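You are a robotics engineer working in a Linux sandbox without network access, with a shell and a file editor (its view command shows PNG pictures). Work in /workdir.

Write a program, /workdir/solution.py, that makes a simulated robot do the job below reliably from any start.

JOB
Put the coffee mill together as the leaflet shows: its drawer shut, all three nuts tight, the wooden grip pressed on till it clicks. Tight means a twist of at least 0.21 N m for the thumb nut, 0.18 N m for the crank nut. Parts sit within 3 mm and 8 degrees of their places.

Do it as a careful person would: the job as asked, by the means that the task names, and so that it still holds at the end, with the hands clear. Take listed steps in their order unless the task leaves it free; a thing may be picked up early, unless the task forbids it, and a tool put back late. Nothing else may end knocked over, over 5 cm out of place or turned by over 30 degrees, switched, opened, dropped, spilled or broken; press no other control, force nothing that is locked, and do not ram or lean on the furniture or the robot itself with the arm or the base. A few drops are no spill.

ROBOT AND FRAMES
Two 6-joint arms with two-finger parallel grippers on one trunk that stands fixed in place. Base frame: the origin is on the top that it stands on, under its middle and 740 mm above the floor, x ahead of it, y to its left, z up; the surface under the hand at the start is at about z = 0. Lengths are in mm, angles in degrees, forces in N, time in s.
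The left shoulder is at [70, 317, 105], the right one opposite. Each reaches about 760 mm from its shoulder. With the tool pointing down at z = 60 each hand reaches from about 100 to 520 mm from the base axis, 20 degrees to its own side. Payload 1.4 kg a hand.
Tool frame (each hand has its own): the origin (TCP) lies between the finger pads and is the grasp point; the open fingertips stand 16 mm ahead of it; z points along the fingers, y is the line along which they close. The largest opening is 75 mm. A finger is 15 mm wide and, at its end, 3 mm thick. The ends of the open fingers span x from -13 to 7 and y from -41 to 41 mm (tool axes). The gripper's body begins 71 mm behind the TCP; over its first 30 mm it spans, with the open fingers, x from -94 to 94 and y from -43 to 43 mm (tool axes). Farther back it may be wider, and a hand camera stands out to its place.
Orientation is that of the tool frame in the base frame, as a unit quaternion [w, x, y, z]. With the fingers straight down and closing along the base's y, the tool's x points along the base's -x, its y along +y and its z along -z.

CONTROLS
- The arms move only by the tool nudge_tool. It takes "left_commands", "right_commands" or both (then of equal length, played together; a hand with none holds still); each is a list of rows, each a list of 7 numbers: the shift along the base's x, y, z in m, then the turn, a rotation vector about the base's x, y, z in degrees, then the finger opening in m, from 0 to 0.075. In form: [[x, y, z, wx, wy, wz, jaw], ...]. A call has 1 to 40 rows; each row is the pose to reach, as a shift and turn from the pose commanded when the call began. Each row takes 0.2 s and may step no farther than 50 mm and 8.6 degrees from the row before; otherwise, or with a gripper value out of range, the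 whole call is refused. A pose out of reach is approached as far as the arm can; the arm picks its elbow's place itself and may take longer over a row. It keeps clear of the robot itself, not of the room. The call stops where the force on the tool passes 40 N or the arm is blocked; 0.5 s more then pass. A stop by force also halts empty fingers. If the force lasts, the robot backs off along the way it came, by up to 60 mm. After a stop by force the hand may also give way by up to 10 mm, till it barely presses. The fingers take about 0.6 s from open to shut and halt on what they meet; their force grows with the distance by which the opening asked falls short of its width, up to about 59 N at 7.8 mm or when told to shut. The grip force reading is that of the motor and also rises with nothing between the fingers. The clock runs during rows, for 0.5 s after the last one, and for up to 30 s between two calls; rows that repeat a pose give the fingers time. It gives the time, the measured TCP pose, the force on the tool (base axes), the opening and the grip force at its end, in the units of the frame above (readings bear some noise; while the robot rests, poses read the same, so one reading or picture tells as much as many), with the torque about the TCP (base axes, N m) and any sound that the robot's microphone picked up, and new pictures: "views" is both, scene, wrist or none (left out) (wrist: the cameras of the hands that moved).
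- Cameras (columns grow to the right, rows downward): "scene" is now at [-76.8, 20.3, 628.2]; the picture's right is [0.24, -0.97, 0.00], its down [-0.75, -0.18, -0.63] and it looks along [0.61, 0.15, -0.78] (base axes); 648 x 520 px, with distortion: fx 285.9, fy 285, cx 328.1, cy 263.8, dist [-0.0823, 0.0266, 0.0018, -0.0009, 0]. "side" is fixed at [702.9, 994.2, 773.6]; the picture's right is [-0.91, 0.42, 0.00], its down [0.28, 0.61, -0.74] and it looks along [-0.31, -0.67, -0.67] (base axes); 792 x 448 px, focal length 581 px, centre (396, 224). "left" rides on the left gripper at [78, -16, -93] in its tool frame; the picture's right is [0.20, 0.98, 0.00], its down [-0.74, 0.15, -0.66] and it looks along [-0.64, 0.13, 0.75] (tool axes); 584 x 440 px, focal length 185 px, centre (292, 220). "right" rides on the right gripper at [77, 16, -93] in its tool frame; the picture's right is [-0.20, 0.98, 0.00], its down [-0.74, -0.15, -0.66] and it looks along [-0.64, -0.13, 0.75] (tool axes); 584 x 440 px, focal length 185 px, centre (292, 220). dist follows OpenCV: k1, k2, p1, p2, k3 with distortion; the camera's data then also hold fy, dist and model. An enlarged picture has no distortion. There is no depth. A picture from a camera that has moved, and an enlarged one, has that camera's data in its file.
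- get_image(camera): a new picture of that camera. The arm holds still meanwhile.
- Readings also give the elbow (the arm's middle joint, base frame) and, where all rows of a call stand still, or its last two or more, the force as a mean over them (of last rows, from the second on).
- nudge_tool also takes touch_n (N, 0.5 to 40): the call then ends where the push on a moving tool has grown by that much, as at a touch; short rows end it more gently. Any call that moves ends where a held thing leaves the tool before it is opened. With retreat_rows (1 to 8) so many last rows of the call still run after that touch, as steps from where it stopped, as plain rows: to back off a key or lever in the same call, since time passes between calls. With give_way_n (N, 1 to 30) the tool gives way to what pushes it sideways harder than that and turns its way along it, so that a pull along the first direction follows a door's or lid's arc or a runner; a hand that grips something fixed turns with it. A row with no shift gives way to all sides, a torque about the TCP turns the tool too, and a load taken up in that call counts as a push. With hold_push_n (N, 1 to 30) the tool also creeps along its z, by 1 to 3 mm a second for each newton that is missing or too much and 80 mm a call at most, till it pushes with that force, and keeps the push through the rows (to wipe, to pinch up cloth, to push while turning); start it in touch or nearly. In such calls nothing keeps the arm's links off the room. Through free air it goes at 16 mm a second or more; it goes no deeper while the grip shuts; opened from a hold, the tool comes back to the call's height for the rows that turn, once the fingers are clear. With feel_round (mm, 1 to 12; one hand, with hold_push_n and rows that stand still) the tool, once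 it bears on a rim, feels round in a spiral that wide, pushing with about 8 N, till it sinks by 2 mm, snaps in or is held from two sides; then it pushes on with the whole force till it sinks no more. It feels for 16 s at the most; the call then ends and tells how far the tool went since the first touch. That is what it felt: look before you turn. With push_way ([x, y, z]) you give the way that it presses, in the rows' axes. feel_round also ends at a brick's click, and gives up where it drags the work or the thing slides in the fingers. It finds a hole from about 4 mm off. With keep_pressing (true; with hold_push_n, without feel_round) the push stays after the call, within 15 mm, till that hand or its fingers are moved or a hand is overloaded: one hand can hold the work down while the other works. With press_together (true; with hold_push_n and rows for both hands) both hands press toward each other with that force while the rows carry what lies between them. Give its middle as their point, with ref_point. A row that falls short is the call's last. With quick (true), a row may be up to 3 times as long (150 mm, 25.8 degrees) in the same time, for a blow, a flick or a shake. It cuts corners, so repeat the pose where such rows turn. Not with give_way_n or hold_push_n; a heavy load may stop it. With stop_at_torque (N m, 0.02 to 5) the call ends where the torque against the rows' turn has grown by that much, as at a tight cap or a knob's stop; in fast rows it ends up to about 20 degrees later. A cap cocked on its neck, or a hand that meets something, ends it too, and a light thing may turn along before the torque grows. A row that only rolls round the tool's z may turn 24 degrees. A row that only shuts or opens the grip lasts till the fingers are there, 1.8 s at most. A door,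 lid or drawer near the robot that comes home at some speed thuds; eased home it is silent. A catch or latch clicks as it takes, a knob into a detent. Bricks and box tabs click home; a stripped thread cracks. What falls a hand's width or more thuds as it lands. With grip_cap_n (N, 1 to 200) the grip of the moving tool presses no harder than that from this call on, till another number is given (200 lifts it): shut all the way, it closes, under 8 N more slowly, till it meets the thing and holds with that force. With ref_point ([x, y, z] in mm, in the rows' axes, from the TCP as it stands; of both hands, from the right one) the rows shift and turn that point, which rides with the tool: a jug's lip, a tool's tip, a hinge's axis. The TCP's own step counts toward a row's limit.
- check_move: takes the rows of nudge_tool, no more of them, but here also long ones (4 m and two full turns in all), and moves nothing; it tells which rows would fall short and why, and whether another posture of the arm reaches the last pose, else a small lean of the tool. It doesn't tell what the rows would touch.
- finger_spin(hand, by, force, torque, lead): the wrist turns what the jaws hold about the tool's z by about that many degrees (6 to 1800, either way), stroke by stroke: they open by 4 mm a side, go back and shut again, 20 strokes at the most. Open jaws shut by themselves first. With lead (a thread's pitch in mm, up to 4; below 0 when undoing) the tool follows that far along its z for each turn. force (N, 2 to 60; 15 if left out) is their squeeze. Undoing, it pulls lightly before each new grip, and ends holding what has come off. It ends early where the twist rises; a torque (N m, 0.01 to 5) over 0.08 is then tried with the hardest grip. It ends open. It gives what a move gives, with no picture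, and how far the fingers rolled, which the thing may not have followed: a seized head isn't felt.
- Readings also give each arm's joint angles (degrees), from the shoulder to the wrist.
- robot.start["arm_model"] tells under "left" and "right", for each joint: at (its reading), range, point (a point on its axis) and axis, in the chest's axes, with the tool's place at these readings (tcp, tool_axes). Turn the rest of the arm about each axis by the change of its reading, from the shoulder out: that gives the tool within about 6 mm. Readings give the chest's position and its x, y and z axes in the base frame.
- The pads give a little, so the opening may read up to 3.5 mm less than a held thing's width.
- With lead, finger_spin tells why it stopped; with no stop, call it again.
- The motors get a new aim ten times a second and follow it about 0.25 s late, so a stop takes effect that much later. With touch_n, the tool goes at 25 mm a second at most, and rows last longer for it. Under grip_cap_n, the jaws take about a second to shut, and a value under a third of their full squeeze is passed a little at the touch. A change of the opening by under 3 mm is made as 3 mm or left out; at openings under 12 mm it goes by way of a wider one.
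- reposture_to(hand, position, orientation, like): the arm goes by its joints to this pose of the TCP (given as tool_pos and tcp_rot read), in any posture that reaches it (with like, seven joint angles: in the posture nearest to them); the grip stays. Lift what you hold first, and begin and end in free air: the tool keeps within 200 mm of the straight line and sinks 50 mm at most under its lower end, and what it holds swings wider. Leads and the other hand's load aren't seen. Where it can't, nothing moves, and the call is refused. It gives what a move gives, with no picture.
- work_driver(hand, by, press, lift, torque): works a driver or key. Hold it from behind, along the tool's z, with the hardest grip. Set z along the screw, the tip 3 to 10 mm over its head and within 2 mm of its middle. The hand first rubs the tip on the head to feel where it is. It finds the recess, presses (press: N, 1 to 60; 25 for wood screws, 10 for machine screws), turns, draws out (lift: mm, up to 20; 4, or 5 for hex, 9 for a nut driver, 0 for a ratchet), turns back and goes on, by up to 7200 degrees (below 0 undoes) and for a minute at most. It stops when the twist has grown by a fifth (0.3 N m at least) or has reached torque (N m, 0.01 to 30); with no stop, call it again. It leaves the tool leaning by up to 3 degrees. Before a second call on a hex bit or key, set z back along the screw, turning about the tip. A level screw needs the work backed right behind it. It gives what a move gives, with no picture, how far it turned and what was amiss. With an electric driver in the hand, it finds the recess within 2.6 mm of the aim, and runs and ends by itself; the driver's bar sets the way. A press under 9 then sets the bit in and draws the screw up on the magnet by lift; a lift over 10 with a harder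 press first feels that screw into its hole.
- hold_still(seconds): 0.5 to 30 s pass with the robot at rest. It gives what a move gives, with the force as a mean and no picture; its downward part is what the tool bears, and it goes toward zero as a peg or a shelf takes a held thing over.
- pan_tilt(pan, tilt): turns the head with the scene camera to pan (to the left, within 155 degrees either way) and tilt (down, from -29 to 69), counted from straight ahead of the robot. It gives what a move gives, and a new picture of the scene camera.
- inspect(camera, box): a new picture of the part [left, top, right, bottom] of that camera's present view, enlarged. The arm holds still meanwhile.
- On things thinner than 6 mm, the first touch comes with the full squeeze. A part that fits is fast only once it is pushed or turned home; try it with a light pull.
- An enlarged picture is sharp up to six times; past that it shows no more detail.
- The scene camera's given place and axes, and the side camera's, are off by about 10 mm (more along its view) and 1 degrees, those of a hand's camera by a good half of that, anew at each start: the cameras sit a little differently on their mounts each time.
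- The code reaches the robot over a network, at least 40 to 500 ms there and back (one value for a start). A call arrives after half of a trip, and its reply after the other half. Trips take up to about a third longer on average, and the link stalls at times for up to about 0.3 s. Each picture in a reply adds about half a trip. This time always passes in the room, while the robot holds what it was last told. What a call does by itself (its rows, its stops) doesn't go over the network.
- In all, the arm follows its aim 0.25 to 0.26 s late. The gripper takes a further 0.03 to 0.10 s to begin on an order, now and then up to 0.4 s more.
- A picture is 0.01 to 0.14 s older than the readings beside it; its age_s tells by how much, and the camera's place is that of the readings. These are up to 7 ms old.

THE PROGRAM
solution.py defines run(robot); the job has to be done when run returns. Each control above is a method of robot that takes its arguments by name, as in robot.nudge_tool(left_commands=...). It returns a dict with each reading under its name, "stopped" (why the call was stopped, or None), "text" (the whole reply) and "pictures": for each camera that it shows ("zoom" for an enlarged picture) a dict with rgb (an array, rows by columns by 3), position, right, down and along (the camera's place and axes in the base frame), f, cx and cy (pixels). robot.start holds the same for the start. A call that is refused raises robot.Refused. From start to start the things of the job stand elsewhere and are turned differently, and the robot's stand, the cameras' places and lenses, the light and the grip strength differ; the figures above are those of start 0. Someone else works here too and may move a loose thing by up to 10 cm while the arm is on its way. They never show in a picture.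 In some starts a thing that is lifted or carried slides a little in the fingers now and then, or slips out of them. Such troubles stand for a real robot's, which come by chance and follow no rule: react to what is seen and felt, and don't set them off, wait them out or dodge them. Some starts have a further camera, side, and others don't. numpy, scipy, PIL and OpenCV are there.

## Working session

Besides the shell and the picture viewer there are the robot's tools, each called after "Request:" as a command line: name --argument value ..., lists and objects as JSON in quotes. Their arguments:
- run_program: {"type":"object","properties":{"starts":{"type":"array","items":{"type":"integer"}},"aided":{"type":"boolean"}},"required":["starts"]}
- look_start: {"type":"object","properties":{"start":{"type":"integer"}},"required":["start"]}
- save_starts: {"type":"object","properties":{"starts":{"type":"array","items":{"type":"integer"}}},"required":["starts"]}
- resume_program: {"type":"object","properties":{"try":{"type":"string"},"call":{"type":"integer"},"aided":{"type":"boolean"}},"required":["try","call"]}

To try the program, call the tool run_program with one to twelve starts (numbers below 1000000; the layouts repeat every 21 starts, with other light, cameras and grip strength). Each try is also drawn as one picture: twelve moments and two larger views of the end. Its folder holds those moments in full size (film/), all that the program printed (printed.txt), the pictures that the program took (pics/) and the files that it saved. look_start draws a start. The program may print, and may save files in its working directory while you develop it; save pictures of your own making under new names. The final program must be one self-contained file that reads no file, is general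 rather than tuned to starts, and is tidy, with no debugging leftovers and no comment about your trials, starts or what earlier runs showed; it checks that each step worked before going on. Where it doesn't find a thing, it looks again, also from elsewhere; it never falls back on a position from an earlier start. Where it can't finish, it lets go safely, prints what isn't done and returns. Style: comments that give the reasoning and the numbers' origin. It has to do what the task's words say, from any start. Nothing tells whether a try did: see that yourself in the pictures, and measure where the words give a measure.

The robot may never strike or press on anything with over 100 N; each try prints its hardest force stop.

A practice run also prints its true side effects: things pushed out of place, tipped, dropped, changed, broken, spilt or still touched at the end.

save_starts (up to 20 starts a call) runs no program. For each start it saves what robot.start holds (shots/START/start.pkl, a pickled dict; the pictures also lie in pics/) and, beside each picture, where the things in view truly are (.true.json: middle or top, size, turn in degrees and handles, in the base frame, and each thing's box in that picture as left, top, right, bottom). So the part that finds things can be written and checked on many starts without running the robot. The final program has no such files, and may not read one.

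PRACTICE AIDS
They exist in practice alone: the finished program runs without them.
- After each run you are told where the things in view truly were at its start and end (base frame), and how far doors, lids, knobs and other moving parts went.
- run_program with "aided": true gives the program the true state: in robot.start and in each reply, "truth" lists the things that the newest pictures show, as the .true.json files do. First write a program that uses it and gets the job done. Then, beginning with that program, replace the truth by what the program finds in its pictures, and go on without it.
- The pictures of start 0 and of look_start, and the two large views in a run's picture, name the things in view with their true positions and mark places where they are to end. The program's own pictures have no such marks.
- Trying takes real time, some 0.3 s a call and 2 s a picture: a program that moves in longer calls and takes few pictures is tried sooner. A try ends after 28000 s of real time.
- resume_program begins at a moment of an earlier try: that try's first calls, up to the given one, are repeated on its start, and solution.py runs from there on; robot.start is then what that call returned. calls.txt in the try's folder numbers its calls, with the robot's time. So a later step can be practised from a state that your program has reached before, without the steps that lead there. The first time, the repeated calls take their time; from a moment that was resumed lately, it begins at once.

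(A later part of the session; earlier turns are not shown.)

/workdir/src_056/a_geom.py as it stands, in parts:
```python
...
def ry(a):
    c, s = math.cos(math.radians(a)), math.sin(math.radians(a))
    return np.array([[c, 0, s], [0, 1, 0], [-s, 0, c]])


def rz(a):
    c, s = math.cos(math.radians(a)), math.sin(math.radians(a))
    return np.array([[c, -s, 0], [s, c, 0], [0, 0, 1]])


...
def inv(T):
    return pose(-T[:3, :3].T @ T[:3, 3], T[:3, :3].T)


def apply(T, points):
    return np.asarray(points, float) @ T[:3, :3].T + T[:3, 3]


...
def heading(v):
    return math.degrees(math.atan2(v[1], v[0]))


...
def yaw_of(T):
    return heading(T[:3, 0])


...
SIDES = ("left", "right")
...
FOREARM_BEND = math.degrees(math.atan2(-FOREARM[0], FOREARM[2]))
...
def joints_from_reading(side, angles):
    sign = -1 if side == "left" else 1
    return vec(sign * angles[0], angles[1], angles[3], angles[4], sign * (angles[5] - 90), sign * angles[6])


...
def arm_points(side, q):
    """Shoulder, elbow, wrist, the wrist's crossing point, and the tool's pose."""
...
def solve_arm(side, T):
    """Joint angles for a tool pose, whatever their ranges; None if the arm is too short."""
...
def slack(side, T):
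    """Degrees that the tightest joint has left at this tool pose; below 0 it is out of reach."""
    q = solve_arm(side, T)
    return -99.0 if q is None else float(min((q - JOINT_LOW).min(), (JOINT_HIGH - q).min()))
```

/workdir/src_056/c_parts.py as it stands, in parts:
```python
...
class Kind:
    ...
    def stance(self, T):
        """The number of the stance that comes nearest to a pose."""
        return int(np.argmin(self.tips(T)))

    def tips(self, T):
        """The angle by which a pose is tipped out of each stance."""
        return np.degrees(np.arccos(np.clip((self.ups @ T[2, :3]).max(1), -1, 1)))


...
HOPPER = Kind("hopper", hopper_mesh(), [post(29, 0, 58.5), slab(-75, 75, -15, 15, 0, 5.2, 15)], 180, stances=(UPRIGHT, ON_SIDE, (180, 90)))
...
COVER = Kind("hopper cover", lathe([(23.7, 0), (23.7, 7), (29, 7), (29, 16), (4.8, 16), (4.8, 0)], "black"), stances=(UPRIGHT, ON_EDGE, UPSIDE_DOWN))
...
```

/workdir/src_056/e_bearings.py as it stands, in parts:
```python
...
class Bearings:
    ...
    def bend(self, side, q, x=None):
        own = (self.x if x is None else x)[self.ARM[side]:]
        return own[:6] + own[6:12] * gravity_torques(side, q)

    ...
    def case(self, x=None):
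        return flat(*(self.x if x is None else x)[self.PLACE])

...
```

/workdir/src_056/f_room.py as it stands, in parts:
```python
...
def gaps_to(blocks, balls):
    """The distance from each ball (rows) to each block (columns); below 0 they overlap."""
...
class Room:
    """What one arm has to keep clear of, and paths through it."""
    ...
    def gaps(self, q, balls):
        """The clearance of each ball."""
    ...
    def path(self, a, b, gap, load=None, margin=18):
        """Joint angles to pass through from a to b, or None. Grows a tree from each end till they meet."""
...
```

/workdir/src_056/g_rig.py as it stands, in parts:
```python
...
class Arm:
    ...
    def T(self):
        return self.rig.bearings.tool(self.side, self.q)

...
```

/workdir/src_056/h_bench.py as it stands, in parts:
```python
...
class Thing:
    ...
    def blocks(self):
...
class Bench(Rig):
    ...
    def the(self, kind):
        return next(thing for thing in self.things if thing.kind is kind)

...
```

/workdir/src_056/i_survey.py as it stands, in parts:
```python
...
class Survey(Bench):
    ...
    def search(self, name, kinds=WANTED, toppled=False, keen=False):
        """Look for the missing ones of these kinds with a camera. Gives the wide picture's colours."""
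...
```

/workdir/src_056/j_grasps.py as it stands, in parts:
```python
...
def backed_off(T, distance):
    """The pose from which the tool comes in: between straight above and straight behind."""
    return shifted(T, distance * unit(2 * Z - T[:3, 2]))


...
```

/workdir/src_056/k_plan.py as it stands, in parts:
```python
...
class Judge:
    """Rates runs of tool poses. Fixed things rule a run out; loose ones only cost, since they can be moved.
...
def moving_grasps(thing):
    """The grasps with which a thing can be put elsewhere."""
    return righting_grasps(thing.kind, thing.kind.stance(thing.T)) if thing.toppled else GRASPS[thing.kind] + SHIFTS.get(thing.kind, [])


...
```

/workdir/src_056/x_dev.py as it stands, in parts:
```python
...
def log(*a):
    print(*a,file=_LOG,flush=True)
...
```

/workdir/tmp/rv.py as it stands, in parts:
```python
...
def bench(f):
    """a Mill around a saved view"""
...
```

```bash
cd /workdir; sed -n 120,189p src/a_geom.py; cat > tmp/t208.py <<'E'
from tmp.rv import *
import re,ast
b,v=bench('runs/056_start208/v168.pkl')
print('case',b.bearings.case()[:3,3],yaw_of(b.bearings.case()),FOREARM_BEND)
for t in b.things: print(t.kind.name,t.T[:3,3])
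a=b.arms['right']
for l in open('runs/056_start208/replies.txt'):
    m=re.match(r"#(\d+) .*nudge_tool.*\('right', (\[.*?\]), (\[.*?\]), .*(\[[^\[]*\])\)",l)
    if m and 646<int(m[1])<742:
        q=joints_from_reading('right',ast.literal_eval(m[4])); tq=q+b.bearings.bend('right',q)
        room=Room('right',b.bearings,[t.blocks() for t in b.things if t.kind is not COVER],None)
        balls=room.balls(tq,74); gp=gaps_to(room.solids,balls)[:14]
        k=gp.min(1).argmin(); le=re.search('up to (\d+)',l)
        print(m[1],m[2],q,'bend',(tq-q)[:3],'gap %.1f'%gp.min(),'ball',k,balls[k,:3],'top %.0f'%room.solids[gp[k].argmin(),8],le and le[0])
E
./py tmp/t208.py; ./py tmp/sv.py 3 0.8 1.2 hopper,spindle,case 056_start208:169,170,171,181,189,190
```

```text
    lean tips the fingers that way too (camera low), a negative one lifts the camera."""
    return rz(facing) @ ry(180 - lean)


# --------------------------------------------------------------------------------------
# Arm kinematics. The link lengths and ranges are those of robot.start["arm_model"].
# Joints, alike for both arms: azimuth, shoulder, elbow, wrist pitch, wrist yaw, roll.
# --------------------------------------------------------------------------------------

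SIDES = ("left", "right")
ARM_FOOT = {"left": vec(60, 300, 105), "right": vec(60, -300, 105)}
SHOULDER_OUT, UPPER_ARM, FOREARM, WRIST = 20.0, 264.0, vec(-60, 0, 245), 74.0
HAND = vec(44, 0, 166.3)            # the TCP, from where the wrist's yaw and roll axes cross
FOREARM_LENGTH = norm(FOREARM)
FOREARM_BEND = math.degrees(math.atan2(-FOREARM[0], FOREARM[2]))
# The elbow is straight at FOREARM_BEND. It is kept 15 degrees short of that, which leaves 4 mm
# of reach for corrections. The rest stay 4 degrees inside their stops.
JOINT_LOW = vec(-144, -84, FOREARM_BEND + 15, -84, -80, -114)
JOINT_HIGH = vec(144, 114, 171, 85, 80, 114)


def joints_from_reading(side, angles):
    sign = -1 if side == "left" else 1
    return vec(sign * angles[0], angles[1], angles[3], angles[4], sign * (angles[5] - 90), sign * angles[6])


def reading_from_joints(side, q):
    sign = -1 if side == "left" else 1
    return [float(angle) for angle in (sign * q[0], q[1], 0, q[2], q[3], 90 + sign * q[4], sign * q[5])]


def arm_points(side, q):
    """Shoulder, elbow, wrist, the wrist's crossing point, and the tool's pose."""
    R = rz(q[0])
    shoulder = ARM_FOOT[side] + R[:, 0] * SHOULDER_OUT
    elbow = shoulder + R @ ry(q[1])[:, 2] * UPPER_ARM
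    wrist = elbow + R @ ry(q[1] + q[2]) @ FOREARM
    R = R @ ry(q[1] + q[2] + q[3])
    cross = wrist + R[:, 2] * WRIST
    R = R @ rx(q[4]) @ rz(q[5])
    return shoulder, elbow, wrist, cross, pose(cross + R @ HAND, R)


def forward(side, q):
    return arm_points(side, q)[4]


def solve_arm(side, T):
    """Joint angles for a tool pose, whatever their ranges; None if the arm is too short."""
    d = T[:3, 3] - T[:3, :3] @ HAND - ARM_FOOT[side]
    azimuth = heading(d)
    M = rz(-azimuth) @ T[:3, :3]
    yaw = math.asin(max(-1.0, min(1.0, -M[1, 2])))
    pitch = math.atan2(M[0, 2], M[2, 2]) % (2 * math.pi)
    roll = math.atan2(M[1, 0], M[1, 1])
    out = math.hypot(d[0], d[1]) - SHOULDER_OUT - WRIST * math.sin(pitch)
    up = d[2] - WRIST * math.cos(pitch)
    cosine = (out ** 2 + up ** 2 - UPPER_ARM ** 2 - FOREARM_LENGTH ** 2) / (2 * UPPER_ARM * FOREARM_LENGTH)
    if abs(cosine) > 1:
        return None
    bend = math.acos(cosine)
    shoulder = math.atan2(out, up) - math.atan2(FOREARM_LENGTH * math.sin(bend), UPPER_ARM + FOREARM_LENGTH * cosine)
    shoulder, elbow = math.degrees(shoulder), math.degrees(bend) + FOREARM_BEND
    return vec(azimuth, shoulder, elbow, math.degrees(pitch) - shoulder - elbow, math.degrees(yaw), math.degrees(roll))


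def slack(side, T):
    """Degrees that the tightest joint has left at this tool pose; below 0 it is out of reach."""
    q = solve_arm(side, T)
    return -99.0 if q is None else float(min((q - JOINT_LOW).min(), (JOINT_HIGH - q).min()))
case [ 382.62 -176.93    0.  ] 107.09575759171096 13.76078511179124
mill case [ 382.62 -176.93    0.  ]
leaflet [ 675.26 -275.27    0.  ]
hopper [ 382.62 -176.93   89.  ]
spindle's block [ 249.63 -123.65    0.  ]
spindle [ 382.62 -176.93   65.  ]
lock ring [ 220.03 -211.27    0.  ]
hopper cover [679.21 -14.63   0.  ]
grind ring [277.18 117.59   0.  ]
crank nut [298.39  57.07   0.  ]
wooden grip [470.22 204.86  11.99]
crank arm [588.24 112.39   0.  ]
thumb nut [ 400.26 -234.28   94.6 ]
outer burr [ 382.62 -176.93   81.  ]
thumb nut [ 363.58 -117.13   94.6 ]
thrust washer [ 382.62 -176.93   85.  ]
sleeve [ 382.62 -176.93  115.  ]
drawer [ 435.21 -160.6    14.95]
cone burr [ 382.62 -176.93   93.  ]
647 [695.7, 9.4, 77.5] [ 29.6  59.7  53.6   3.8   0.7 -76.8] bend [-0.17  0.27  0.75] gap 27.5 ball 6 [ 379.36 -119.8   249.55] top 206 None
649 [710.8, 23.3, 57.3] [ 30.   68.1  42.4   6.2   0.8 -76.7] bend [-0.17  0.3   0.75] gap 17.9 ball 5 [ 353.77 -131.53  237.8 ] top 206 None
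650 [707.7, 20.8, 48.2] [ 30.   67.8  44.1   5.8   1.3 -76.7] bend [-0.17  0.3   0.75] gap 17.7 ball 5 [ 354.06 -131.36  237.3 ] top 206 None
651 [706.8, 19.0, 52.3] [ 29.9  66.4  46.7   3.8   1.2 -76.9] bend [-0.17  0.29  0.75] gap 19.7 ball 5 [ 352.79 -132.77  241.71] top 206 None
652 [708.0, 21.0, 57.5] [ 30.   66.4  46.1   3.8   1.2 -76.9] bend [-0.17  0.29  0.75] gap 20.6 ball 5 [ 352.2  -132.42  242.49] top 206 None
653 [708.0, 20.7, 48.0] [ 30.   67.1  46.6   2.8   1.2 -76.9] bend [-0.17  0.29  0.75] gap 18.0 ball 5 [ 353.88 -131.46  237.95] top 206 None
654 [708.3, 21.7, 47.6] [ 30.1  67.2  47.    1.9   1.2 -76.9] bend [-0.17  0.29  0.75] gap 17.9 ball 5 [ 353.98 -130.72  236.87] top 206 None
655 [677.1, 7.2, 48.0] [ 30.4  56.7  68.   -9.2   1.5 -76.8] bend [-0.17  0.26  0.76] gap 22.6 ball 6 [ 370.64 -118.96  237.83] top 206 None
656 [668.1, 1.7, 72.3] [ 30.4  52.   70.3  -6.    1.5 -76.8] bend [-0.17  0.24  0.76] gap 33.3 ball 7 [ 394.39 -105.12  234.44] top 206 None
658 [689.6, 11.1, 79.1] [ 30.   60.   50.3  10.1   1.1 -76.6] bend [-0.17  0.27  0.75] gap 32.5 ball 6 [ 377.98 -117.64  254.52] top 206 None
660 [702.0, 16.2, 53.3] [ 29.8  66.4  43.7  10.4   0.9 -76.6] bend [-0.17  0.29  0.75] gap 21.7 ball 5 [ 351.53 -134.16  245.58] top 206 None
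661 [703.0, 15.2, 54.0] [ 29.7  67.   41.8  12.1   0.7 -76.5] bend [-0.17  0.29  0.75] gap 20.6 ball 5 [ 352.03 -134.55  244.67] top 206 None
662 [700.8, 14.4, 48.9] [ 29.7  66.6  43.3  11.6   0.4 -76.8] bend [-0.17  0.29  0.75] gap 20.8 ball 5 [ 352.02 -134.56  244.99] top 206 None
663 [701.6, 15.2, 51.2] [ 29.7  66.6  43.1  11.4   0.5 -76.8] bend [-0.17  0.29  0.75] gap 21.0 ball 5 [ 351.91 -134.62  245.24] top 206 None
664 [702.4, 16.9, 48.2] [ 29.8  66.6  44.8   8.5   0.6 -76.8] bend [-0.17  0.29  0.75] gap 20.1 ball 5 [ 352.54 -133.59  243.07] top 206 None
665 [672.4, 2.1, 47.5] [ 30.   55.9  65.8  -1.6   0.7 -76.9] bend [-0.17  0.25  0.76] gap 25.3 ball 6 [ 370.49 -121.94  247.12] top 206 None
666 [662.7, -2.0, 71.4] [ 30.1  51.6  67.4   1.8   0.7 -76.9] bend [-0.17  0.24  0.76] gap 36.9 ball 7 [ 395.8  -106.64  245.07] top 206 None
668 [680.3, 6.7, 76.4] [ 30.   58.7  50.7  14.3   0.7 -76.3] bend [-0.17  0.27  0.75] gap 36.3 ball 6 [ 375.08 -119.31  261.55] top 206 None
670 [691.7, 11.2, 54.5] [ 29.9  64.5  44.3  15.1   0.7 -76.5] bend [-0.17  0.29  0.75] gap 26.8 ball 6 [ 386.17 -113.7   239.12] top 206 None
671 [692.2, 12.0, 46.9] [ 29.9  65.1  44.9  13.9   0.8 -76.5] bend [-0.17  0.29  0.75] gap 25.4 ball 6 [ 387.56 -112.91  234.15] top 206 None
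672 [693.9, 12.8, 47.4] [ 29.9  65.   45.7  12.3   0.8 -76.6] bend [-0.17  0.29  0.75] gap 25.0 ball 6 [ 387.58 -112.89  233.14] top 206 None
673 [663.1, -1.9, 46.7] [ 30.2  54.3  66.7   1.8   1.1 -76.7] bend [-0.17  0.25  0.76] gap 30.3 ball 6 [ 366.27 -122.93  254.67] top 206 None
674 [653.8, -7.6, 69.4] [ 30.2  50.3  67.5   6.4   1.1 -76.6] bend [-0.17  0.24  0.76] gap 39.9 ball 7 [ 392.58 -107.72  253.13] top 206 None
676 [667.9, -9.2, 81.5] [23.8 61.6 36.6 26.9 -8.3 -3.8] bend [-0.17  0.28  0.76] gap 27.8 ball 6 [ 393.13 -154.23  272.22] top 206 None
678 [673.9, -5.4, 76.9] [23.9 64.8 31.6 28.3 -8.2 -3.9] bend [-0.17  0.28  0.76] gap 20.4 ball 6 [ 397.64 -151.55  262.44] top 206 up to 27
680 [675.7, -4.9, 82.2] [23.8 64.9 30.7 28.3 -8.2 -3.8] bend [-0.17  0.28  0.76] gap 21.0 ball 6 [ 397.48 -152.32  263.55] top 206 None
684 [687.8, 11.4, 111.1] [ 24.5  63.1  33.4  20.1 -11.3 -13.8] bend [-0.17  0.28  0.75] gap 26.6 ball 6 [ 393.04 -149.39  269.32] top 206 up to 8
685 [679.6, 2.9, 75.8] [ 29.8  58.4  50.9  14.9   0.9 -76.2] bend [-0.17  0.27  0.75] gap 36.2 ball 6 [ 375.05 -120.78  262.95] top 206 None
687 [684.3, 8.3, 52.0] [ 30.1  61.7  50.1  12.2   1.1 -76.2] bend [-0.17  0.28  0.75] gap 28.5 ball 6 [ 381.34 -114.97  244.56] top 206 None
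688 [686.0, 9.2, 46.8] [ 30.1  62.2  51.   10.1   1.1 -76.2] bend [-0.17  0.28  0.75] gap 26.5 ball 6 [ 382.57 -114.26  239.63] top 206 None
689 [686.8, 9.4, 46.5] [ 30.1  62.2  51.5   9.1   1.2 -76.3] bend [-0.17  0.28  0.75] gap 26.0 ball 6 [ 382.66 -114.21  238.6 ] top 206 None
690 [655.9, -4.1, 47.0] [ 30.5  52.5  70.    0.2   1.6 -76.3] bend [-0.17  0.24  0.76] gap 33.4 ball 6 [ 360.97 -123.89  258.28] top 206 None
691 [645.3, -8.9, 69.4] [ 30.6  48.3  71.4   4.3   1.6 -76.1] bend [-0.17  0.23  0.76] gap 39.5 ball 7 [ 385.42 -108.82  254.88] top 206 None
693 [658.2, -6.2, 72.8] [27.1 65.  29.2 35.   5.8  8.4] bend [-0.17  0.28  0.76] gap 30.3 ball 6 [ 387.51 -133.6   265.78] top 206 None
696 [659.3, -5.7, 75.9] [27.1 65.  28.8 35.   5.8  8.4] bend [-0.17  0.28  0.76] gap 30.8 ball 6 [ 387.2  -133.76  266.53] top 206 None
700 [667.5, -12.0, 88.2] [ 27.8  61.7  34.8  29.8   3.3 -25.6] bend [-0.17  0.28  0.76] gap 38.9 ball 6 [ 381.17 -131.85  275.09] top 206 None
701 [679.2, -0.4, 79.2] [ 29.4  58.5  48.8  18.1   0.  -76. ] bend [-0.17  0.27  0.75] gap 37.3 ball 6 [ 375.81 -123.25  266.62] top 206 None
703 [675.6, 6.5, 51.7] [ 30.2  59.1  54.6  11.    0.6 -75.9] bend [-0.17  0.27  0.76] gap 30.8 ball 6 [ 376.3  -117.13  251.14] top 206 None
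704 [675.0, 4.9, 51.2] [ 30.2  59.   54.7  11.2   1.2 -75.9] bend [-0.17  0.27  0.76] gap 31.0 ball 6 [ 376.1  -117.25  251.54] top 206 None
705 [674.9, 5.3, 51.9] [ 30.3  59.   54.7  11.2   1.2 -75.9] bend [-0.17  0.27  0.76] gap 31.4 ball 6 [ 375.78 -116.7   251.54] top 206 None
706 [675.7, 5.0, 54.6] [ 30.2  59.   54.2  11.5   1.2 -76. ] bend [-0.17  0.27  0.76] gap 31.6 ball 6 [ 376.01 -117.3   252.57] top 206 None
707 [676.3, 3.8, 47.5] [ 30.1  59.5  54.7  10.7   1.1 -76. ] bend [-0.17  0.27  0.76] gap 29.1 ball 6 [ 377.52 -117.17  248.52] top 206 None
708 [676.6, 5.2, 47.0] [ 30.2  59.5  55.   10.1   1.2 -76. ] bend [-0.17  0.27  0.76] gap 29.2 ball 6 [ 377.24 -116.59  247.9 ] top 206 None
709 [645.8, -8.8, 47.1] [ 30.6  50.2  73.    0.9   1.6 -76. ] bend [-0.17  0.23  0.77] gap 32.8 ball 7 [ 388.76 -106.86  238.49] top 206 None
710 [637.0, -12.2, 72.2] [ 30.7  46.2  73.8   4.8   1.6 -75.9] bend [-0.17  0.22  0.76] gap 41.3 ball 7 [ 379.31 -111.66  261.23] top 206 None
712 [654.2, -17.2, 85.9] [23.9 57.7 41.5 28.3 -7.5 -4.3] bend [-0.17  0.26  0.76] gap 39.7 ball 6 [ 385.26 -156.99  285.9 ] top 206 None
714 [672.3, -7.8, 62.3] [23.9 65.4 32.8 28.  -7.5 -3.4] bend [-0.17  0.29  0.76] gap 16.0 ball 6 [ 399.98 -150.52  256.46] top 206 up to 39
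715 [673.6, -6.6, 69.6] [24.  65.  32.5 27.8 -7.4 -3.4] bend [-0.17  0.28  0.76] gap 18.3 ball 6 [ 398.53 -150.45  259.49] top 206 up to 41
717 [673.6, -6.6, 69.7] [24.  65.  32.5 27.8 -7.4 -3.4] bend [-0.17  0.28  0.76] gap 18.3 ball 6 [ 398.53 -150.45  259.49] top 206 up to 12
721 [657.4, -9.7, 72.5] [26.6 62.8 33.7 32.6  4.8  8.2] bend [-0.17  0.28  0.76] gap 32.2 ball 6 [ 386.72 -137.57  270.58] top 206 up to 11
723 [672.2, -1.7, 44.1] [26.8 69.8 27.  31.1  5.5  8.8] bend [-0.17  0.29  0.76] gap 11.0 ball 5 [ 355.79 -151.66  246.81] top 206 None
724 [668.2, -4.4, 39.9] [26.7 69.1 28.8 31.3  5.4  8.8] bend [-0.17  0.29  0.76] gap 12.1 ball 5 [ 355.93 -152.24  248.63] top 206 None
725 [664.2, -6.2, 60.6] [26.7 66.3 29.8 32.6  5.4  8.7] bend [-0.17  0.28  0.76] gap 23.2 ball 6 [ 392.3  -134.07  256.7 ] top 206 None
727 [664.3, -6.1, 60.6] [26.7 66.3 29.8 32.6  5.4  8.8] bend [-0.17  0.28  0.76] gap 23.2 ball 6 [ 392.3  -134.07  256.7 ] top 206 None
731 [662.9, -18.6, 81.3] [ 20.7  62.7  34.   31.  -21.6 -15.7] bend [-0.17  0.28  0.76] gap 24.7 ball 6 [ 401.64 -172.04  270.61] top 206 None
733 [632.2, -34.8, 37.8] [ 21.   73.6  14.4  53.5 -18.8 -16.1] bend [-0.17  0.28  0.78] gap -5.7 ball 5 [ 366.21 -183.47  239.18] top 206 up to 125
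735 [635.7, -33.4, 46.6] [ 21.1  73.6  13.   53.5 -18.8 -16.1] bend [-0.17  0.28  0.78] gap -3.9 ball 5 [ 364.61 -183.48  240.48] top 206 None
739 [639.0, -31.4, 58.3] [ 21.4  78.7   0.7  58.  -17.2 -14. ] bend [-0.17  0.28  0.79] gap -16.1 ball 5 [ 361.49 -182.86  223.73] top 206 None
741 [643.8, -28.9, 68.0] [ 21.6  77.1   2.7  55.8 -16.5 -13.3] bend [-0.17  0.28  0.79] gap -10.2 ball 5 [ 360.11 -182.18  230.63] top 206 None/workdir/tmp/t208.py:13: SyntaxWarning: invalid escape sequence '\d'
  k=gp.min(1).argmin(); le=re.search('up to (\d+)',l)
```

View /workdir/tmp/a.png

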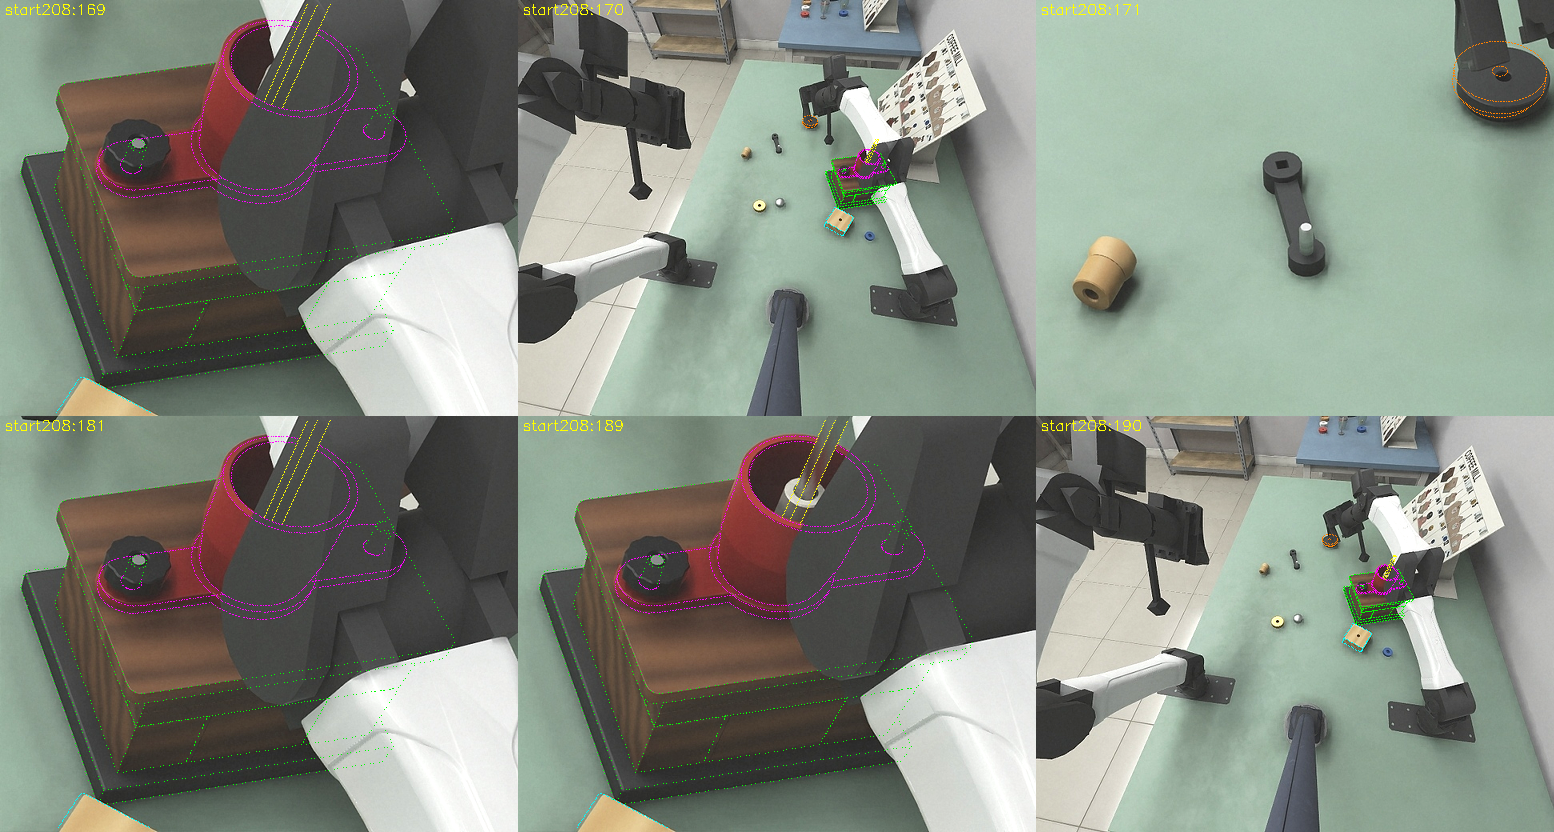

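```bash
cd /workdir; cat > tmp/t208.py <<'E'
from tmp.rv import *
import re,ast
b,v=bench('runs/056_start208/v168.pkl')
top=apply(b.bearings.case(),(0,0,206)); rim=[apply(b.bearings.case(),(29*math.cos(a),29*math.sin(a),147)) for a in np.linspace(0,6.28,24)]
for l in open('runs/056_start208/replies.txt'):
    m=re.match(r"#(\d+) .*nudge_tool.*\('right', (\[.*?\]), (\[.*?\]), .*(\[[^\[]*\])\)",l)
    if m and (675<int(m[1])<776):
        q=joints_from_reading('right',ast.literal_eval(m[4])); tq=q+b.bearings.bend('right',q)
        sh,el,wr,cr,T=arm_points('right',tq); R=rz(tq[0])@ry(tq[1]+tq[2]); le=re.search(r'up to (\d+)',l)
        p=(top-el)@R
        if abs(p[1])<45: print(m[1],q[:3],'top in forearm frame',p,le and le[0],m[3])
E
./py tmp/t208.py; grep -E '^#(733|734|735) ' runs/056_start208/replies.txt | cut -c1-700; ls runs/056_start208/film* runs/056_start208/pics | head -30; ls start0/pics
```

```text
676 [23.8 61.6 36.6] top in forearm frame [  8.37 -16.59  94.64] None [-1.0, -0.3, -1.4]
678 [23.9 64.8 31.6] top in forearm frame [ -0.93 -17.19  86.04] up to 27 [9.3, 5.4, 0.3]
680 [23.8 64.9 30.7] top in forearm frame [ -0.13 -16.59  85.84] None [6.0, 2.2, 1.5]
684 [24.5 63.1 33.4] top in forearm frame [  5.5  -20.8   90.15] up to 8 [5.6, 1.9, 0.4]
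693 [27.1 65.  29.2] top in forearm frame [  1.73 -36.42  84.07] None [-0.7, -0.3, -3.3]
696 [27.1 65.  28.8] top in forearm frame [  2.31 -36.42  84.06] None [-1.1, -0.1, -2.0]
700 [27.8 61.7 34.8] top in forearm frame [ 11.06 -40.61  92.1 ] None [-1.4, -1.5, 2.0]
712 [23.9 57.7 41.5] top in forearm frame [ 20.49 -17.19 106.4 ] None [-9.7, -3.6, -0.7]
714 [23.9 65.4 32.8] top in forearm frame [ -5.93 -17.19  84.43] up to 39 [-25.4, -10.9, 10.8]
715 [24.  65.  32.5] top in forearm frame [ -3.35 -17.79  85.47] up to 41 [0.5, 0.0, 4.1]
717 [24.  65.  32.5] top in forearm frame [ -3.35 -17.79  85.47] up to 12 [-0.7, 0.1, 3.3]
721 [26.6 62.8 33.7] top in forearm frame [  6.8  -33.42  89.96] up to 11 [6.9, 2.7, 0.4]
723 [26.8 69.8 27. ] top in forearm frame [-21.3  -34.62  73.11] None [-9.2, -5.3, -0.9]
724 [26.7 69.1 28.8] top in forearm frame [-19.88 -34.02  74.32] None [5.7, 3.1, 1.1]
725 [26.7 66.3 29.8] top in forearm frame [ -6.24 -34.02  81.21] None [-3.0, -1.8, -1.3]
727 [26.7 66.3 29.8] top in forearm frame [ -6.24 -34.02  81.21] None [-3.0, -1.5, -1.4]
731 [20.7 62.7 34. ] top in forearm frame [ 6.65  2.09 91.85] None [8.7, 3.5, 0.8]
733 [21.  73.6 14.4] top in forearm frame [-26.54   0.28  72.12] up to 125 [-2.8, -2.1, -2.2]
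735 [21.1 73.6 13. ] top in forearm frame [-24.77  -0.33  72.74] None [0.3, -0.8, -3.0]
739 [21.4 78.7  0.7] top in forearm frame [-38.9   -2.13  73.61] None [-9.8, -3.7, -8.3]
741 [21.6 77.1  2.7] top in forearm frame [-32.05  -3.34  73.67] None [5.1, 2.1, 6.1]
743 [21.6 77.3  2.5] top in forearm frame [-32.97  -3.34  73.62] None [-0.9, 0.3, 2.2]
749 [27.2 77.6  2.1] top in forearm frame [-34.56 -37.02  71.66] None [7.9, 3.7, 5.4]
752 [27.2 77.7  1.9] top in forearm frame [-34.89 -37.02  71.69] None [7.1, 3.8, 5.3]
758 [26.8 77.8  1.5] top in forearm frame [-34.94 -34.62  72.1 ] None [7.0, 4.3, 5.3]
761 [26.8 77.9  1.3] top in forearm frame [-35.27 -34.62  72.15] None [6.4, 4.3, 3.9]
766 [24.3 77.7  1.5] top in forearm frame [-34.16 -19.6   73.35] None [8.5, 4.6, 5.9]
769 [24.2 76.8  3. ] top in forearm frame [-30.78 -19.    73.26] None [6.1, 2.9, 3.9]
774 [28.4 77.8  3.3] top in forearm frame [-37.35 -44.2   69.88] None [-7.6, -4.5, -7.3]
#733 1233.9 [2055] nudge_tool [7] ["right joints allow a turn about the tool's z of: [0.0, -100.0]", 'the right forearm leant on something, up to 125 N', 'hardest press of base, trunk or arm so far: 125 N', 'stops so far: 3', 'stopped in row 6 (right hand): the arm was blocked (forearm on something outside); the commanded pose is now the measured one'] ('right', [632.2, -34.8, 37.8], [-2.8, -2.1, -2.2], 74.4, 0.1, [21.0, 73.6, 0.0, 14.4, 53.5, 71.2, -16.1])
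#734 1234.8 [2056] nudge_tool [1] ["left joints allow a turn about the tool's z of: [130.0, -140.0]", 'hardest press of base, trunk or arm so far: 125 N', 'stops so far: 3'] ('left', [255.9, 268.5, 271.3], [0.4, 0.3, -1.0], 38.9, 0.0, [8.7, -37.8, 0.0, 103.3, 68.5, 89.0, -1.8])
#735 1235.7 [2057] nudge_tool [1] ["right joints allow a turn about the tool's z of: [0.0, -100.0]", 'hardest press of base, trunk or arm so far: 125 N', 'stops so far: 3'] ('right', [635.7, -33.4, 46.6], [0.3, -0.8, -3.0], 74.4, 0.1, [21.1, 73.6, 0.0, 13.0, 53.5, 71.2, -16.1])
runs/056_start208/film.png

runs/056_start208/film:
00_0s.png
01_38s.png
02_90s.png
03_132s.png
04_192s.png
05_309s.png
06_425s.png
07_657s.png
08_770s.png
09_902s.png
10_1116s.png
11_1275s.png

runs/056_start208/pics:
000_left.json
000_left.png
000_right.json
000_right.png
000_scene.json
000_scene.png
000_side.json
000_side.png
005_zoom.json
005_zoom.png
007_zoom.json
007_zoom.png
012_zoom.json
000_left.json
000_left.png
000_right.json
000_right.png
000_scene.json
000_scene.png
000_side.json
000_side.png
```

```bash
cd /workdir; cat > tmp/q3.py <<'E'
import re,glob,ast,os
out=[]
for d in sorted(glob.glob('runs/0[45]*')):
    if not os.path.exists(d+'/replies.txt'): continue
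    L=open(d+'/log.txt').read().split('\n'); R={}
    for l in open(d+'/replies.txt'):
        m=re.match(r"#(\d+) .*nudge_tool.*\('(\w+)', (\[.*?\]), (\[.*?\]), (\S+), (\S+), (\[[^\[]*\])\)",l)
        if m: R[int(m[1])]=(ast.literal_eval(m[7])[3],ast.literal_eval(m[3]))
    for i,l in enumerate(L):
        m=re.search(r'> take_thing #(\d+) \S+ cpu \d+ (.*?) way',l)
        if m:
            nxt=next((x for x in L[i+1:] if 'sight_held' in x or 'TROUBLE' in x),'')
            e=re.search(r'#(\d+)',nxt)
            if not e: continue
            qs=[R[k] for k in range(int(m[1])+1,int(e[1])+1) if k in R][-5:]
            if qs and min(qs)[0]<42: out.append((min(qs)[0],d[5:],m[2],min(qs)[1],'ok' if 'sight_held' in nxt else nxt[10:70]))
for o in sorted(out): print(*o)
E
python3 tmp/q3.py | cut -c1-150; grep -c "> rake" runs/05[2-6]*/log.txt | grep -v ":0"
```

```text
0.7 056_start208 hopper cover [639.0, -31.4, 58.3] #741 1240s the arm couldn't follow ['fit', 'put_on', 'fetch'
1.5 056_start208 hopper cover [655.6, -9.9, 75.9] #759 1254s a pose is out of reach ['fit', 'put_on', 'fetch',
1.5 056_start208 hopper cover [662.0, -13.1, 81.1] #767 1262s a move was refused: row 1 steps farther than a ro
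2.1 056_start208 hopper cover [652.1, -10.5, 72.5] #750 1247s a pose is out of reach ['fit', 'put_on', 'fetch',
3.3 056_start208 hopper cover [657.8, -5.7, 72.0] #775 1268s the hopper cover isn't where it was ['fit', 'put_
14.4 056_start208 hopper cover [632.2, -34.8, 37.8] #733 1234s stopped in row 6 (right hand): the arm was blocke
23.0 055_start182 hopper cover [694.2, -94.7, 9.5] #634 979s the fingers meet something ['fit', 'put_on', 'fetc
24.1 055_start182 hopper [751.2, 87.7, 62.4] ok
27.0 056_start208 hopper cover [672.2, -1.7, 44.1] #725 1224s the fingers meet something ['fit', 'put_on', 'fet
27.6 055_start182 hopper cover [692.5, -97.5, 14.4] ok
29.2 056_start208 hopper cover [658.2, -6.2, 72.8] #694 1181s a pose is out of reach ['fit', 'put_on', 'fetch',
31.3 046_start172 hopper cover [699.4, -65.9, 29.0] ok
31.5 055_start187 hopper cover [684.1, 32.7, 28.5] ok
31.6 056_start208 hopper cover [673.9, -5.4, 76.9] #678 1157s stopped in row 4 (right hand): the arm was blocke
32.5 056_start208 hopper cover [673.6, -6.6, 69.6] #715 1214s stopped in row 1 (right hand): the arm was blocke
32.8 044_start134 wooden grip [509.0, 2.1, 57.6] ok
32.9 056_start212 hopper cover [660.7, -21.2, 70.6] ok
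34.0 046_start174 outer burr [689.2, 126.2, 22.2] ok
34.0 055_start187 wooden grip [503.7, 49.0, 52.6] ok
34.2 056_start209 hopper cover [726.3, -184.7, 28.5] ok
34.4 055_start195 outer burr [670.3, 125.7, 63.9] ok
35.0 056_start214 hopper cover [695.5, -68.5, 30.7] ok
35.2 056_start216 outer burr [683.1, 128.5, 22.3] ok
35.6 045_start149 hopper [747.5, 176.7, 51.0] ok
36.1 042_start111 outer burr [674.2, 126.5, 48.2] ok
36.1 045_start153 outer burr [685.2, 127.1, 22.2] ok
36.9 056_start203 hopper [712.9, 108.9, 44.6] ok
37.0 055_start190 cone burr [157.0, 260.4, 61.8] ok
37.4 046_start170 hopper cover [660.5, -24.7, 73.5] ok
37.4 056_start204 outer burr [692.1, -445.8, 63.9] ok
37.5 042_start110 drawer [602.3, 17.3, 78.3] ok
37.5 042_start116 drawer [592.8, 648.4, 39.8] ok
37.6 056_start211 cone burr [158.8, 258.7, 63.1] ok
37.6 056_start215 drawer [603.7, 16.7, 79.6] ok
38.0 042_start120 outer burr [690.9, -448.8, 64.7] ok
39.8 055_start191 hopper cover [657.4, -24.1, 71.6] ok
40.3 056_start203 hopper cover [674.7, -102.8, 12.7] ok
40.8 042_start120 crank arm [563.8, -91.0, 58.5] ok
40.9 055_start187 drawer [602.0, 13.2, 93.5] ok
41.4 046_start174 hopper [646.3, -111.3, 54.0] ok
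runs/052_start178/log.txt:5
runs/053_start178/log.txt:5
runs/054_start178/log.txt:3
runs/055_start182/log.txt:10
runs/055_start183/log.txt:7
runs/055_start186/log.txt:1
runs/055_start187/log.txt:2
runs/055_start191/log.txt:4
runs/055_start195/log.txt:2
runs/055_start199/log.txt:1
runs/056_start203/log.txt:16
runs/056_start204/log.txt:1
runs/056_start208/log.txt:5
runs/056_start212/log.txt:4
runs/056_start214/log.txt:3
runs/056_start216/log.txt:82
runs/056_start220/log.txt:1
```

```bash
cd /workdir; cat > tmp/t216.py <<'E'
from tmp.rv import *
b,v=bench('runs/056_start216/v131.pkl')
b.table=np.array([(-200,-900),(900,-900),(900,900),(-200,900)],float); b.surroundings=lambda:[]
for t in b.things:
    if t.T[2,3]>60 : t.seat=inv(b.bearings.case())@t.T
    print(t.kind.name,t.T[:3,3],'%.0f'%yaw_of(t.T))
h=b.the(HOPPER); print(h.T,HOPPER.stance(h.T),HOPPER.stances[1],heading(h.T[:3,2]))
j=Judge(b,[h])
for gr in moving_grasps(h):
    T=h.T@gr.tool; out=[]
    for side in SIDES:
        for P in (T,backed_off(T,40)):
            q=solve_arm(side,P)
            if q is None: out.append('-'); continue
            room=j.rooms[side]; gp=room.gaps(q,room.balls(q,gr.opening)); out.append('%s slack %.0f gap %.0f@%d'%(q.round(),slack(side,P),gp.min(),gp.argmin()))
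    print('w',gr.width,'z',T[:3,2],T[:3,3],'tips %.0f'%HOPPER.tips(gr.put)[0],out[2:])
E
./py tmp/t216.py; sed -n 75,122p src/c_parts.py
```

```text
mill case [ 411.3  -123.76    0.  ] 106
leaflet [ 610.75 -234.95    0.  ] -174
drawer [ 464.13 -109.23   15.08] 106
grind ring [289.92 126.31   0.  ] 0
wooden grip [155.49 -34.43  11.99] -115
lock ring [ 79.02 -86.02   0.  ] 0
thumb nut [312.96 196.97   0.  ] 0
crank arm [651.97 242.91   0.  ] -162
sleeve [ 411.3  -123.76  115.  ] 31
thrust washer [ 411.3  -123.76   85.  ] 31
thumb nut [489.51 350.16   0.  ] 0
crank nut [464.92 125.39   0.  ] 0
outer burr [ 411.3  -123.76   81.  ] -14
cone burr [ 411.3  -123.76   93.  ] 31
hopper cover [588.6    7.71   0.  ] 0
spindle's block [257.97  42.81   0.  ] 30
spindle [ 411.3  -123.76   65.  ] 16
hopper [ 679.64 -125.32   29.07] 75
[[   0.26   -0.      0.97  679.64]
 [   0.97    0.     -0.26 -125.32]
 [  -0.      1.      0.     29.07]
 [   0.      0.      0.      1.  ]] 1 [[  0.    -0.     1.   -29.15]
 [  1.     0.     0.    -0.  ]
 [ -0.     1.     0.    29.07]
 [  0.     0.     0.     1.  ]] -14.969683901331946
w 57 z [-0.59  0.16 -0.79] [ 721.55 -136.53   39.21] tips 0 ['-', '-']
w 57 z [-0.59  0.16 -0.79] [ 719.76 -136.05   36.85] tips 0 ['-', '-']
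w 57 z [-0.53  0.14 -0.84] [ 720.67 -136.3    39.64] tips 0 ['-', '-']
w 57 z [-0.53  0.14 -0.84] [ 719.09 -135.87   37.12] tips 0 ['-', '-']
w 57 z [-0.42  0.11 -0.9 ] [ 719.4  -135.96   40.11] tips 6 ['-', '-']
w 57 z [-0.42  0.11 -0.9 ] [ 718.13 -135.62   37.41] tips 6 ['-', '-']
w 57 z [-0.25  0.07 -0.97] [ 717.31 -135.4    40.51] tips 15 ['-', '-']
w 57 z [-0.25  0.07 -0.97] [ 716.56 -135.2    37.61] tips 15 ['-', '-']
w 57 z [ 0. -0. -1.] [ 714.42 -134.62   40.37] tips 27 ['-', '-']
w 57 z [ 0. -0. -1.] [ 714.42 -134.62   37.37] tips 30 ['-', '-']
w 57 z [-0.  0. -1.] [ 718.28 -135.66   40.37] tips 30 ['-', '-']
w 57 z [-0.  0. -1.] [ 718.28 -135.66   37.37] tips 33 ['-', '-']
w 57 z [ 0.33 -0.09 -0.94] [ 710.8  -133.66   39.01] tips 90 ['-', '-']
w 57 z [ 0.33 -0.09 -0.94] [ 711.79 -133.92   36.19] tips 90 ['-', '-']
w 57 z [-0.33  0.09 -0.94] [ 721.9  -136.62   39.01] tips 15 ['-', '-']
w 57 z [-0.33  0.09 -0.94] [ 720.91 -136.36   36.19] tips 15 ['-', '-']
w 57 z [ 0.53 -0.14 -0.84] [ 708.78 -133.12   37.46] tips 90 ['-', '-']
w 57 z [ 0.53 -0.14 -0.84] [ 710.36 -133.54   34.95] tips 90 ['-', '-']
w 57 z [-0.53  0.14 -0.84] [ 723.91 -137.16   37.46] tips 3 ['-', '-']
w 57 z [-0.53  0.14 -0.84] [ 722.33 -136.74   34.95] tips 3 ['-', '-']
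w 57 z [ 0.63 -0.17 -0.75] [ 707.73 -132.84   36.29] tips 90 ['-', '-']
w 57 z [ 0.63 -0.17 -0.75] [ 709.63 -133.34   34.03] tips 90 ['-', '-']
w 57 z [-0.63  0.17 -0.75] [ 724.97 -137.44   36.29] tips 0 ['-', '-']
w 57 z [-0.63  0.17 -0.75] [ 723.07 -136.94   34.03] tips 0 ['-', '-']
w 57 z [ 0.71 -0.19 -0.68] [ 707.05 -132.65   35.32] tips 90 ['-', '-']
w 57 z [ 0.71 -0.19 -0.68] [ 709.17 -133.22   33.27] tips 90 ['-', '-']
w 57 z [-0.71  0.19 -0.68] [ 725.65 -137.63   35.32] tips 0 ['-', '-']
w 57 z [-0.71  0.19 -0.68] [ 723.53 -137.06   33.27] tips 0 ['-', '-']
w 57 z [-0.77  0.21 -0.6 ] [ 726.23 -137.78   34.28] tips 0 ['-', '-']
w 57 z [-0.77  0.21 -0.6 ] [ 723.91 -137.16   32.47] tips 0 ['-', '-']
w 58.3 z [-0.14 -0.53 -0.84] [ 708.53 -130.11   46.49] tips 90 ['-', '-']
w 58.3 z [ 0.14  0.53 -0.84] [ 707.06 -135.6    46.49] tips 90 ['-', '-']
w 58.3 z [-0.09 -0.33 -0.94] [ 708.05 -131.93   46.92] tips 90 ['-', '-']
w 58.3 z [ 0.09  0.33 -0.94] [ 707.55 -133.78   46.92] tips 90 ['-', '-']
w 58.3 z [ 0.  0. -1.] [ 707.28 -134.79   46.74] tips 90 ['-', '-']
w 58.3 z [-0. -0. -1.] [ 708.31 -130.92   46.74] tips 90 ['-', '-']
w 58.3 z [ 0.07  0.25 -0.97] [ 706.74 -136.8    45.94] tips 90 ['-', '-']
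w 58.3 z [-0.07 -0.25 -0.97] [ 708.85 -128.91   45.94] tips 90 ['-', '-']
w 58.3 z [ 0.12  0.45 -0.88] [ 706.33 -138.32   44.83] tips 90 ['-', '-']
w 58.3 z [-0.12 -0.45 -0.88] [ 709.26 -127.38   44.83] tips 90 ['-', '-']
w 58.3 z [ 0.15  0.55 -0.82] [ 706.14 -139.04   44.09] tips 90 ['-', '-']
w 58.3 z [-0.15 -0.55 -0.82] [ 709.45 -126.67   44.09] tips 90 ['-', '-']
w 58.3 z [ 0.17  0.63 -0.75] [ 706.   -139.57   43.39] tips 90 ['-', '-']
w 58.3 z [-0.17 -0.63 -0.75] [ 709.59 -126.14   43.39] tips 90 ['-', '-']
w 58.3 z [ 0.19  0.71 -0.68] [ 705.88 -140.04   42.63] tips 90 ['-', '-']
w 58.3 z [-0.19 -0.71 -0.68] [ 709.72 -125.67   42.63] tips 90 ['-', '-']
    return cuboid(-210, 210, 0, 2, 0, 300, "paper").at(pose(R=rx(-30)))


class Kind:
    """A sort of part. `period` is the turn after which it looks the same, 0 if it is round. A knurled
    part is pictured with a `margin` around it, so that its ridges stay within a pixel of its round mesh.
    Its `stances` are the poses in which it can rest on the table, the usual one first; they are given
    as the angle by which its axis is tipped toward x, and its turn about that axis."""

    def __init__(self, name, mesh, blocks=None, period=0, margin=0, stances=((0, 0),)):
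        self.name, self.mesh, self.period, self.margin = name, mesh, period, margin
        low, high = mesh.points.min(0), mesh.points.max(0)
        self.middle, self.height = (low + high) / 2, high[2]
        self.radius = float(np.linalg.norm(mesh.points[:, :2] - self.middle[:2], axis=1).max())
        self.blocks = np.array(blocks or [post(self.radius, 0, self.height)], float)
        self.stances = [self.resting(ry(tip) @ rz(turn)) for tip, turn in stances]
        self.ups = np.array([[stance[2, :3] @ rz(turn) for turn in range(0, 360, period or 5)] for stance in self.stances])
        # Its main paint, and the area that this shows from above and a little aside.
        paints = mesh.paints_under(self.stances[0][2, :3])
        facing = np.maximum(mesh.normals @ (unit((0.3, -0.3, 1)) @ self.stances[0][:3, :3]), 0) * mesh.areas * (paints != "mirror")
        self.paint_area, self.paint = max((facing[paints == paint].sum(), str(paint)) for paint in set(paints))

    def resting(self, R):
        """Its pose when it is turned by R and set on the table, with its middle over the origin."""
        return pose((*-(R @ self.middle)[:2], 0 if R[2, 2] > 0.9999 else -(self.mesh.points @ R[2]).min()), R)

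    def stance(self, T):
        """The number of the stance that comes nearest to a pose."""
        return int(np.argmin(self.tips(T)))

    def tips(self, T):
        """The angle by which a pose is tipped out of each stance."""
        return np.degrees(np.arccos(np.clip((self.ups @ T[2, :3]).max(1), -1, 1)))


UPRIGHT, ON_EDGE, ON_SIDE, UPSIDE_DOWN = (0, 0), (90, 0), (90, 90), (180, 0)
CASE = Kind("mill case", case_mesh(), [slab(-76, 76, -80, 64, 0, 14), slab(-66, 66, -55, 55, 14, 81),
                                       slab(-78, 78, -60, 60, 81, CASE_TOP, 6),
                                       post(4, CASE_TOP, STUD_TOP, STUD_OUT), post(4, CASE_TOP, STUD_TOP, -STUD_OUT)], 360)
LEAFLET = Kind("leaflet", leaflet_mesh(), [slab(-215, 215, 14 * k - 3, 200, 0, 27 * (k + 1)) for k in range(10)], 360)
BLOCK = Kind("spindle's block", prism(rounded(60.2, 60.2, 2, 3), 0, 25.5, "beech"), [slab(-30, 30, -30, 30, 0, 26)], 90)
DRAWER = Kind("drawer", drawer_mesh(), [slab(-27.5, -24, 0, 96, 0, 36), slab(24, 27.5, 0, 96, 0, 36), slab(-27.5, 27.5, 92, 96, 0, 36),
                                        slab(-27.5, 27.5, 0, 96, 0, 5), slab(-35, 35, -7.6, 0, 0, 44), slab(-9.4, 9.4, -30, -7, 14, 33.3)], 360)
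BURR = Kind("outer burr", loft([level(polygon(35.4, 6), 0), level(polygon(35.4, 6), 21), level(circle(13.9), 21), level(circle(14.1), 0)], "steel", True),
            period=60, stances=(UPRIGHT, ON_SIDE))
SPINDLE = Kind("spindle", spindle_mesh(), [post(8, 14, 18), post(4, 0, SQUARE_TOP), post(3, SQUARE_TOP, SPINDLE_LENGTH)], 90, stances=((92.3, 0),))
WASHER = Kind("thrust washer", ring(9.5, 8, "bronze"), stances=(UPRIGHT, ON_EDGE))
CONE = Kind("cone burr", lathe([(11.9, 0), (11.8, 9), (8, 22), (4.65, 22), (4.65, 0)], "steel"), stances=(UPRIGHT, (106, 0), UPSIDE_DOWN))
```

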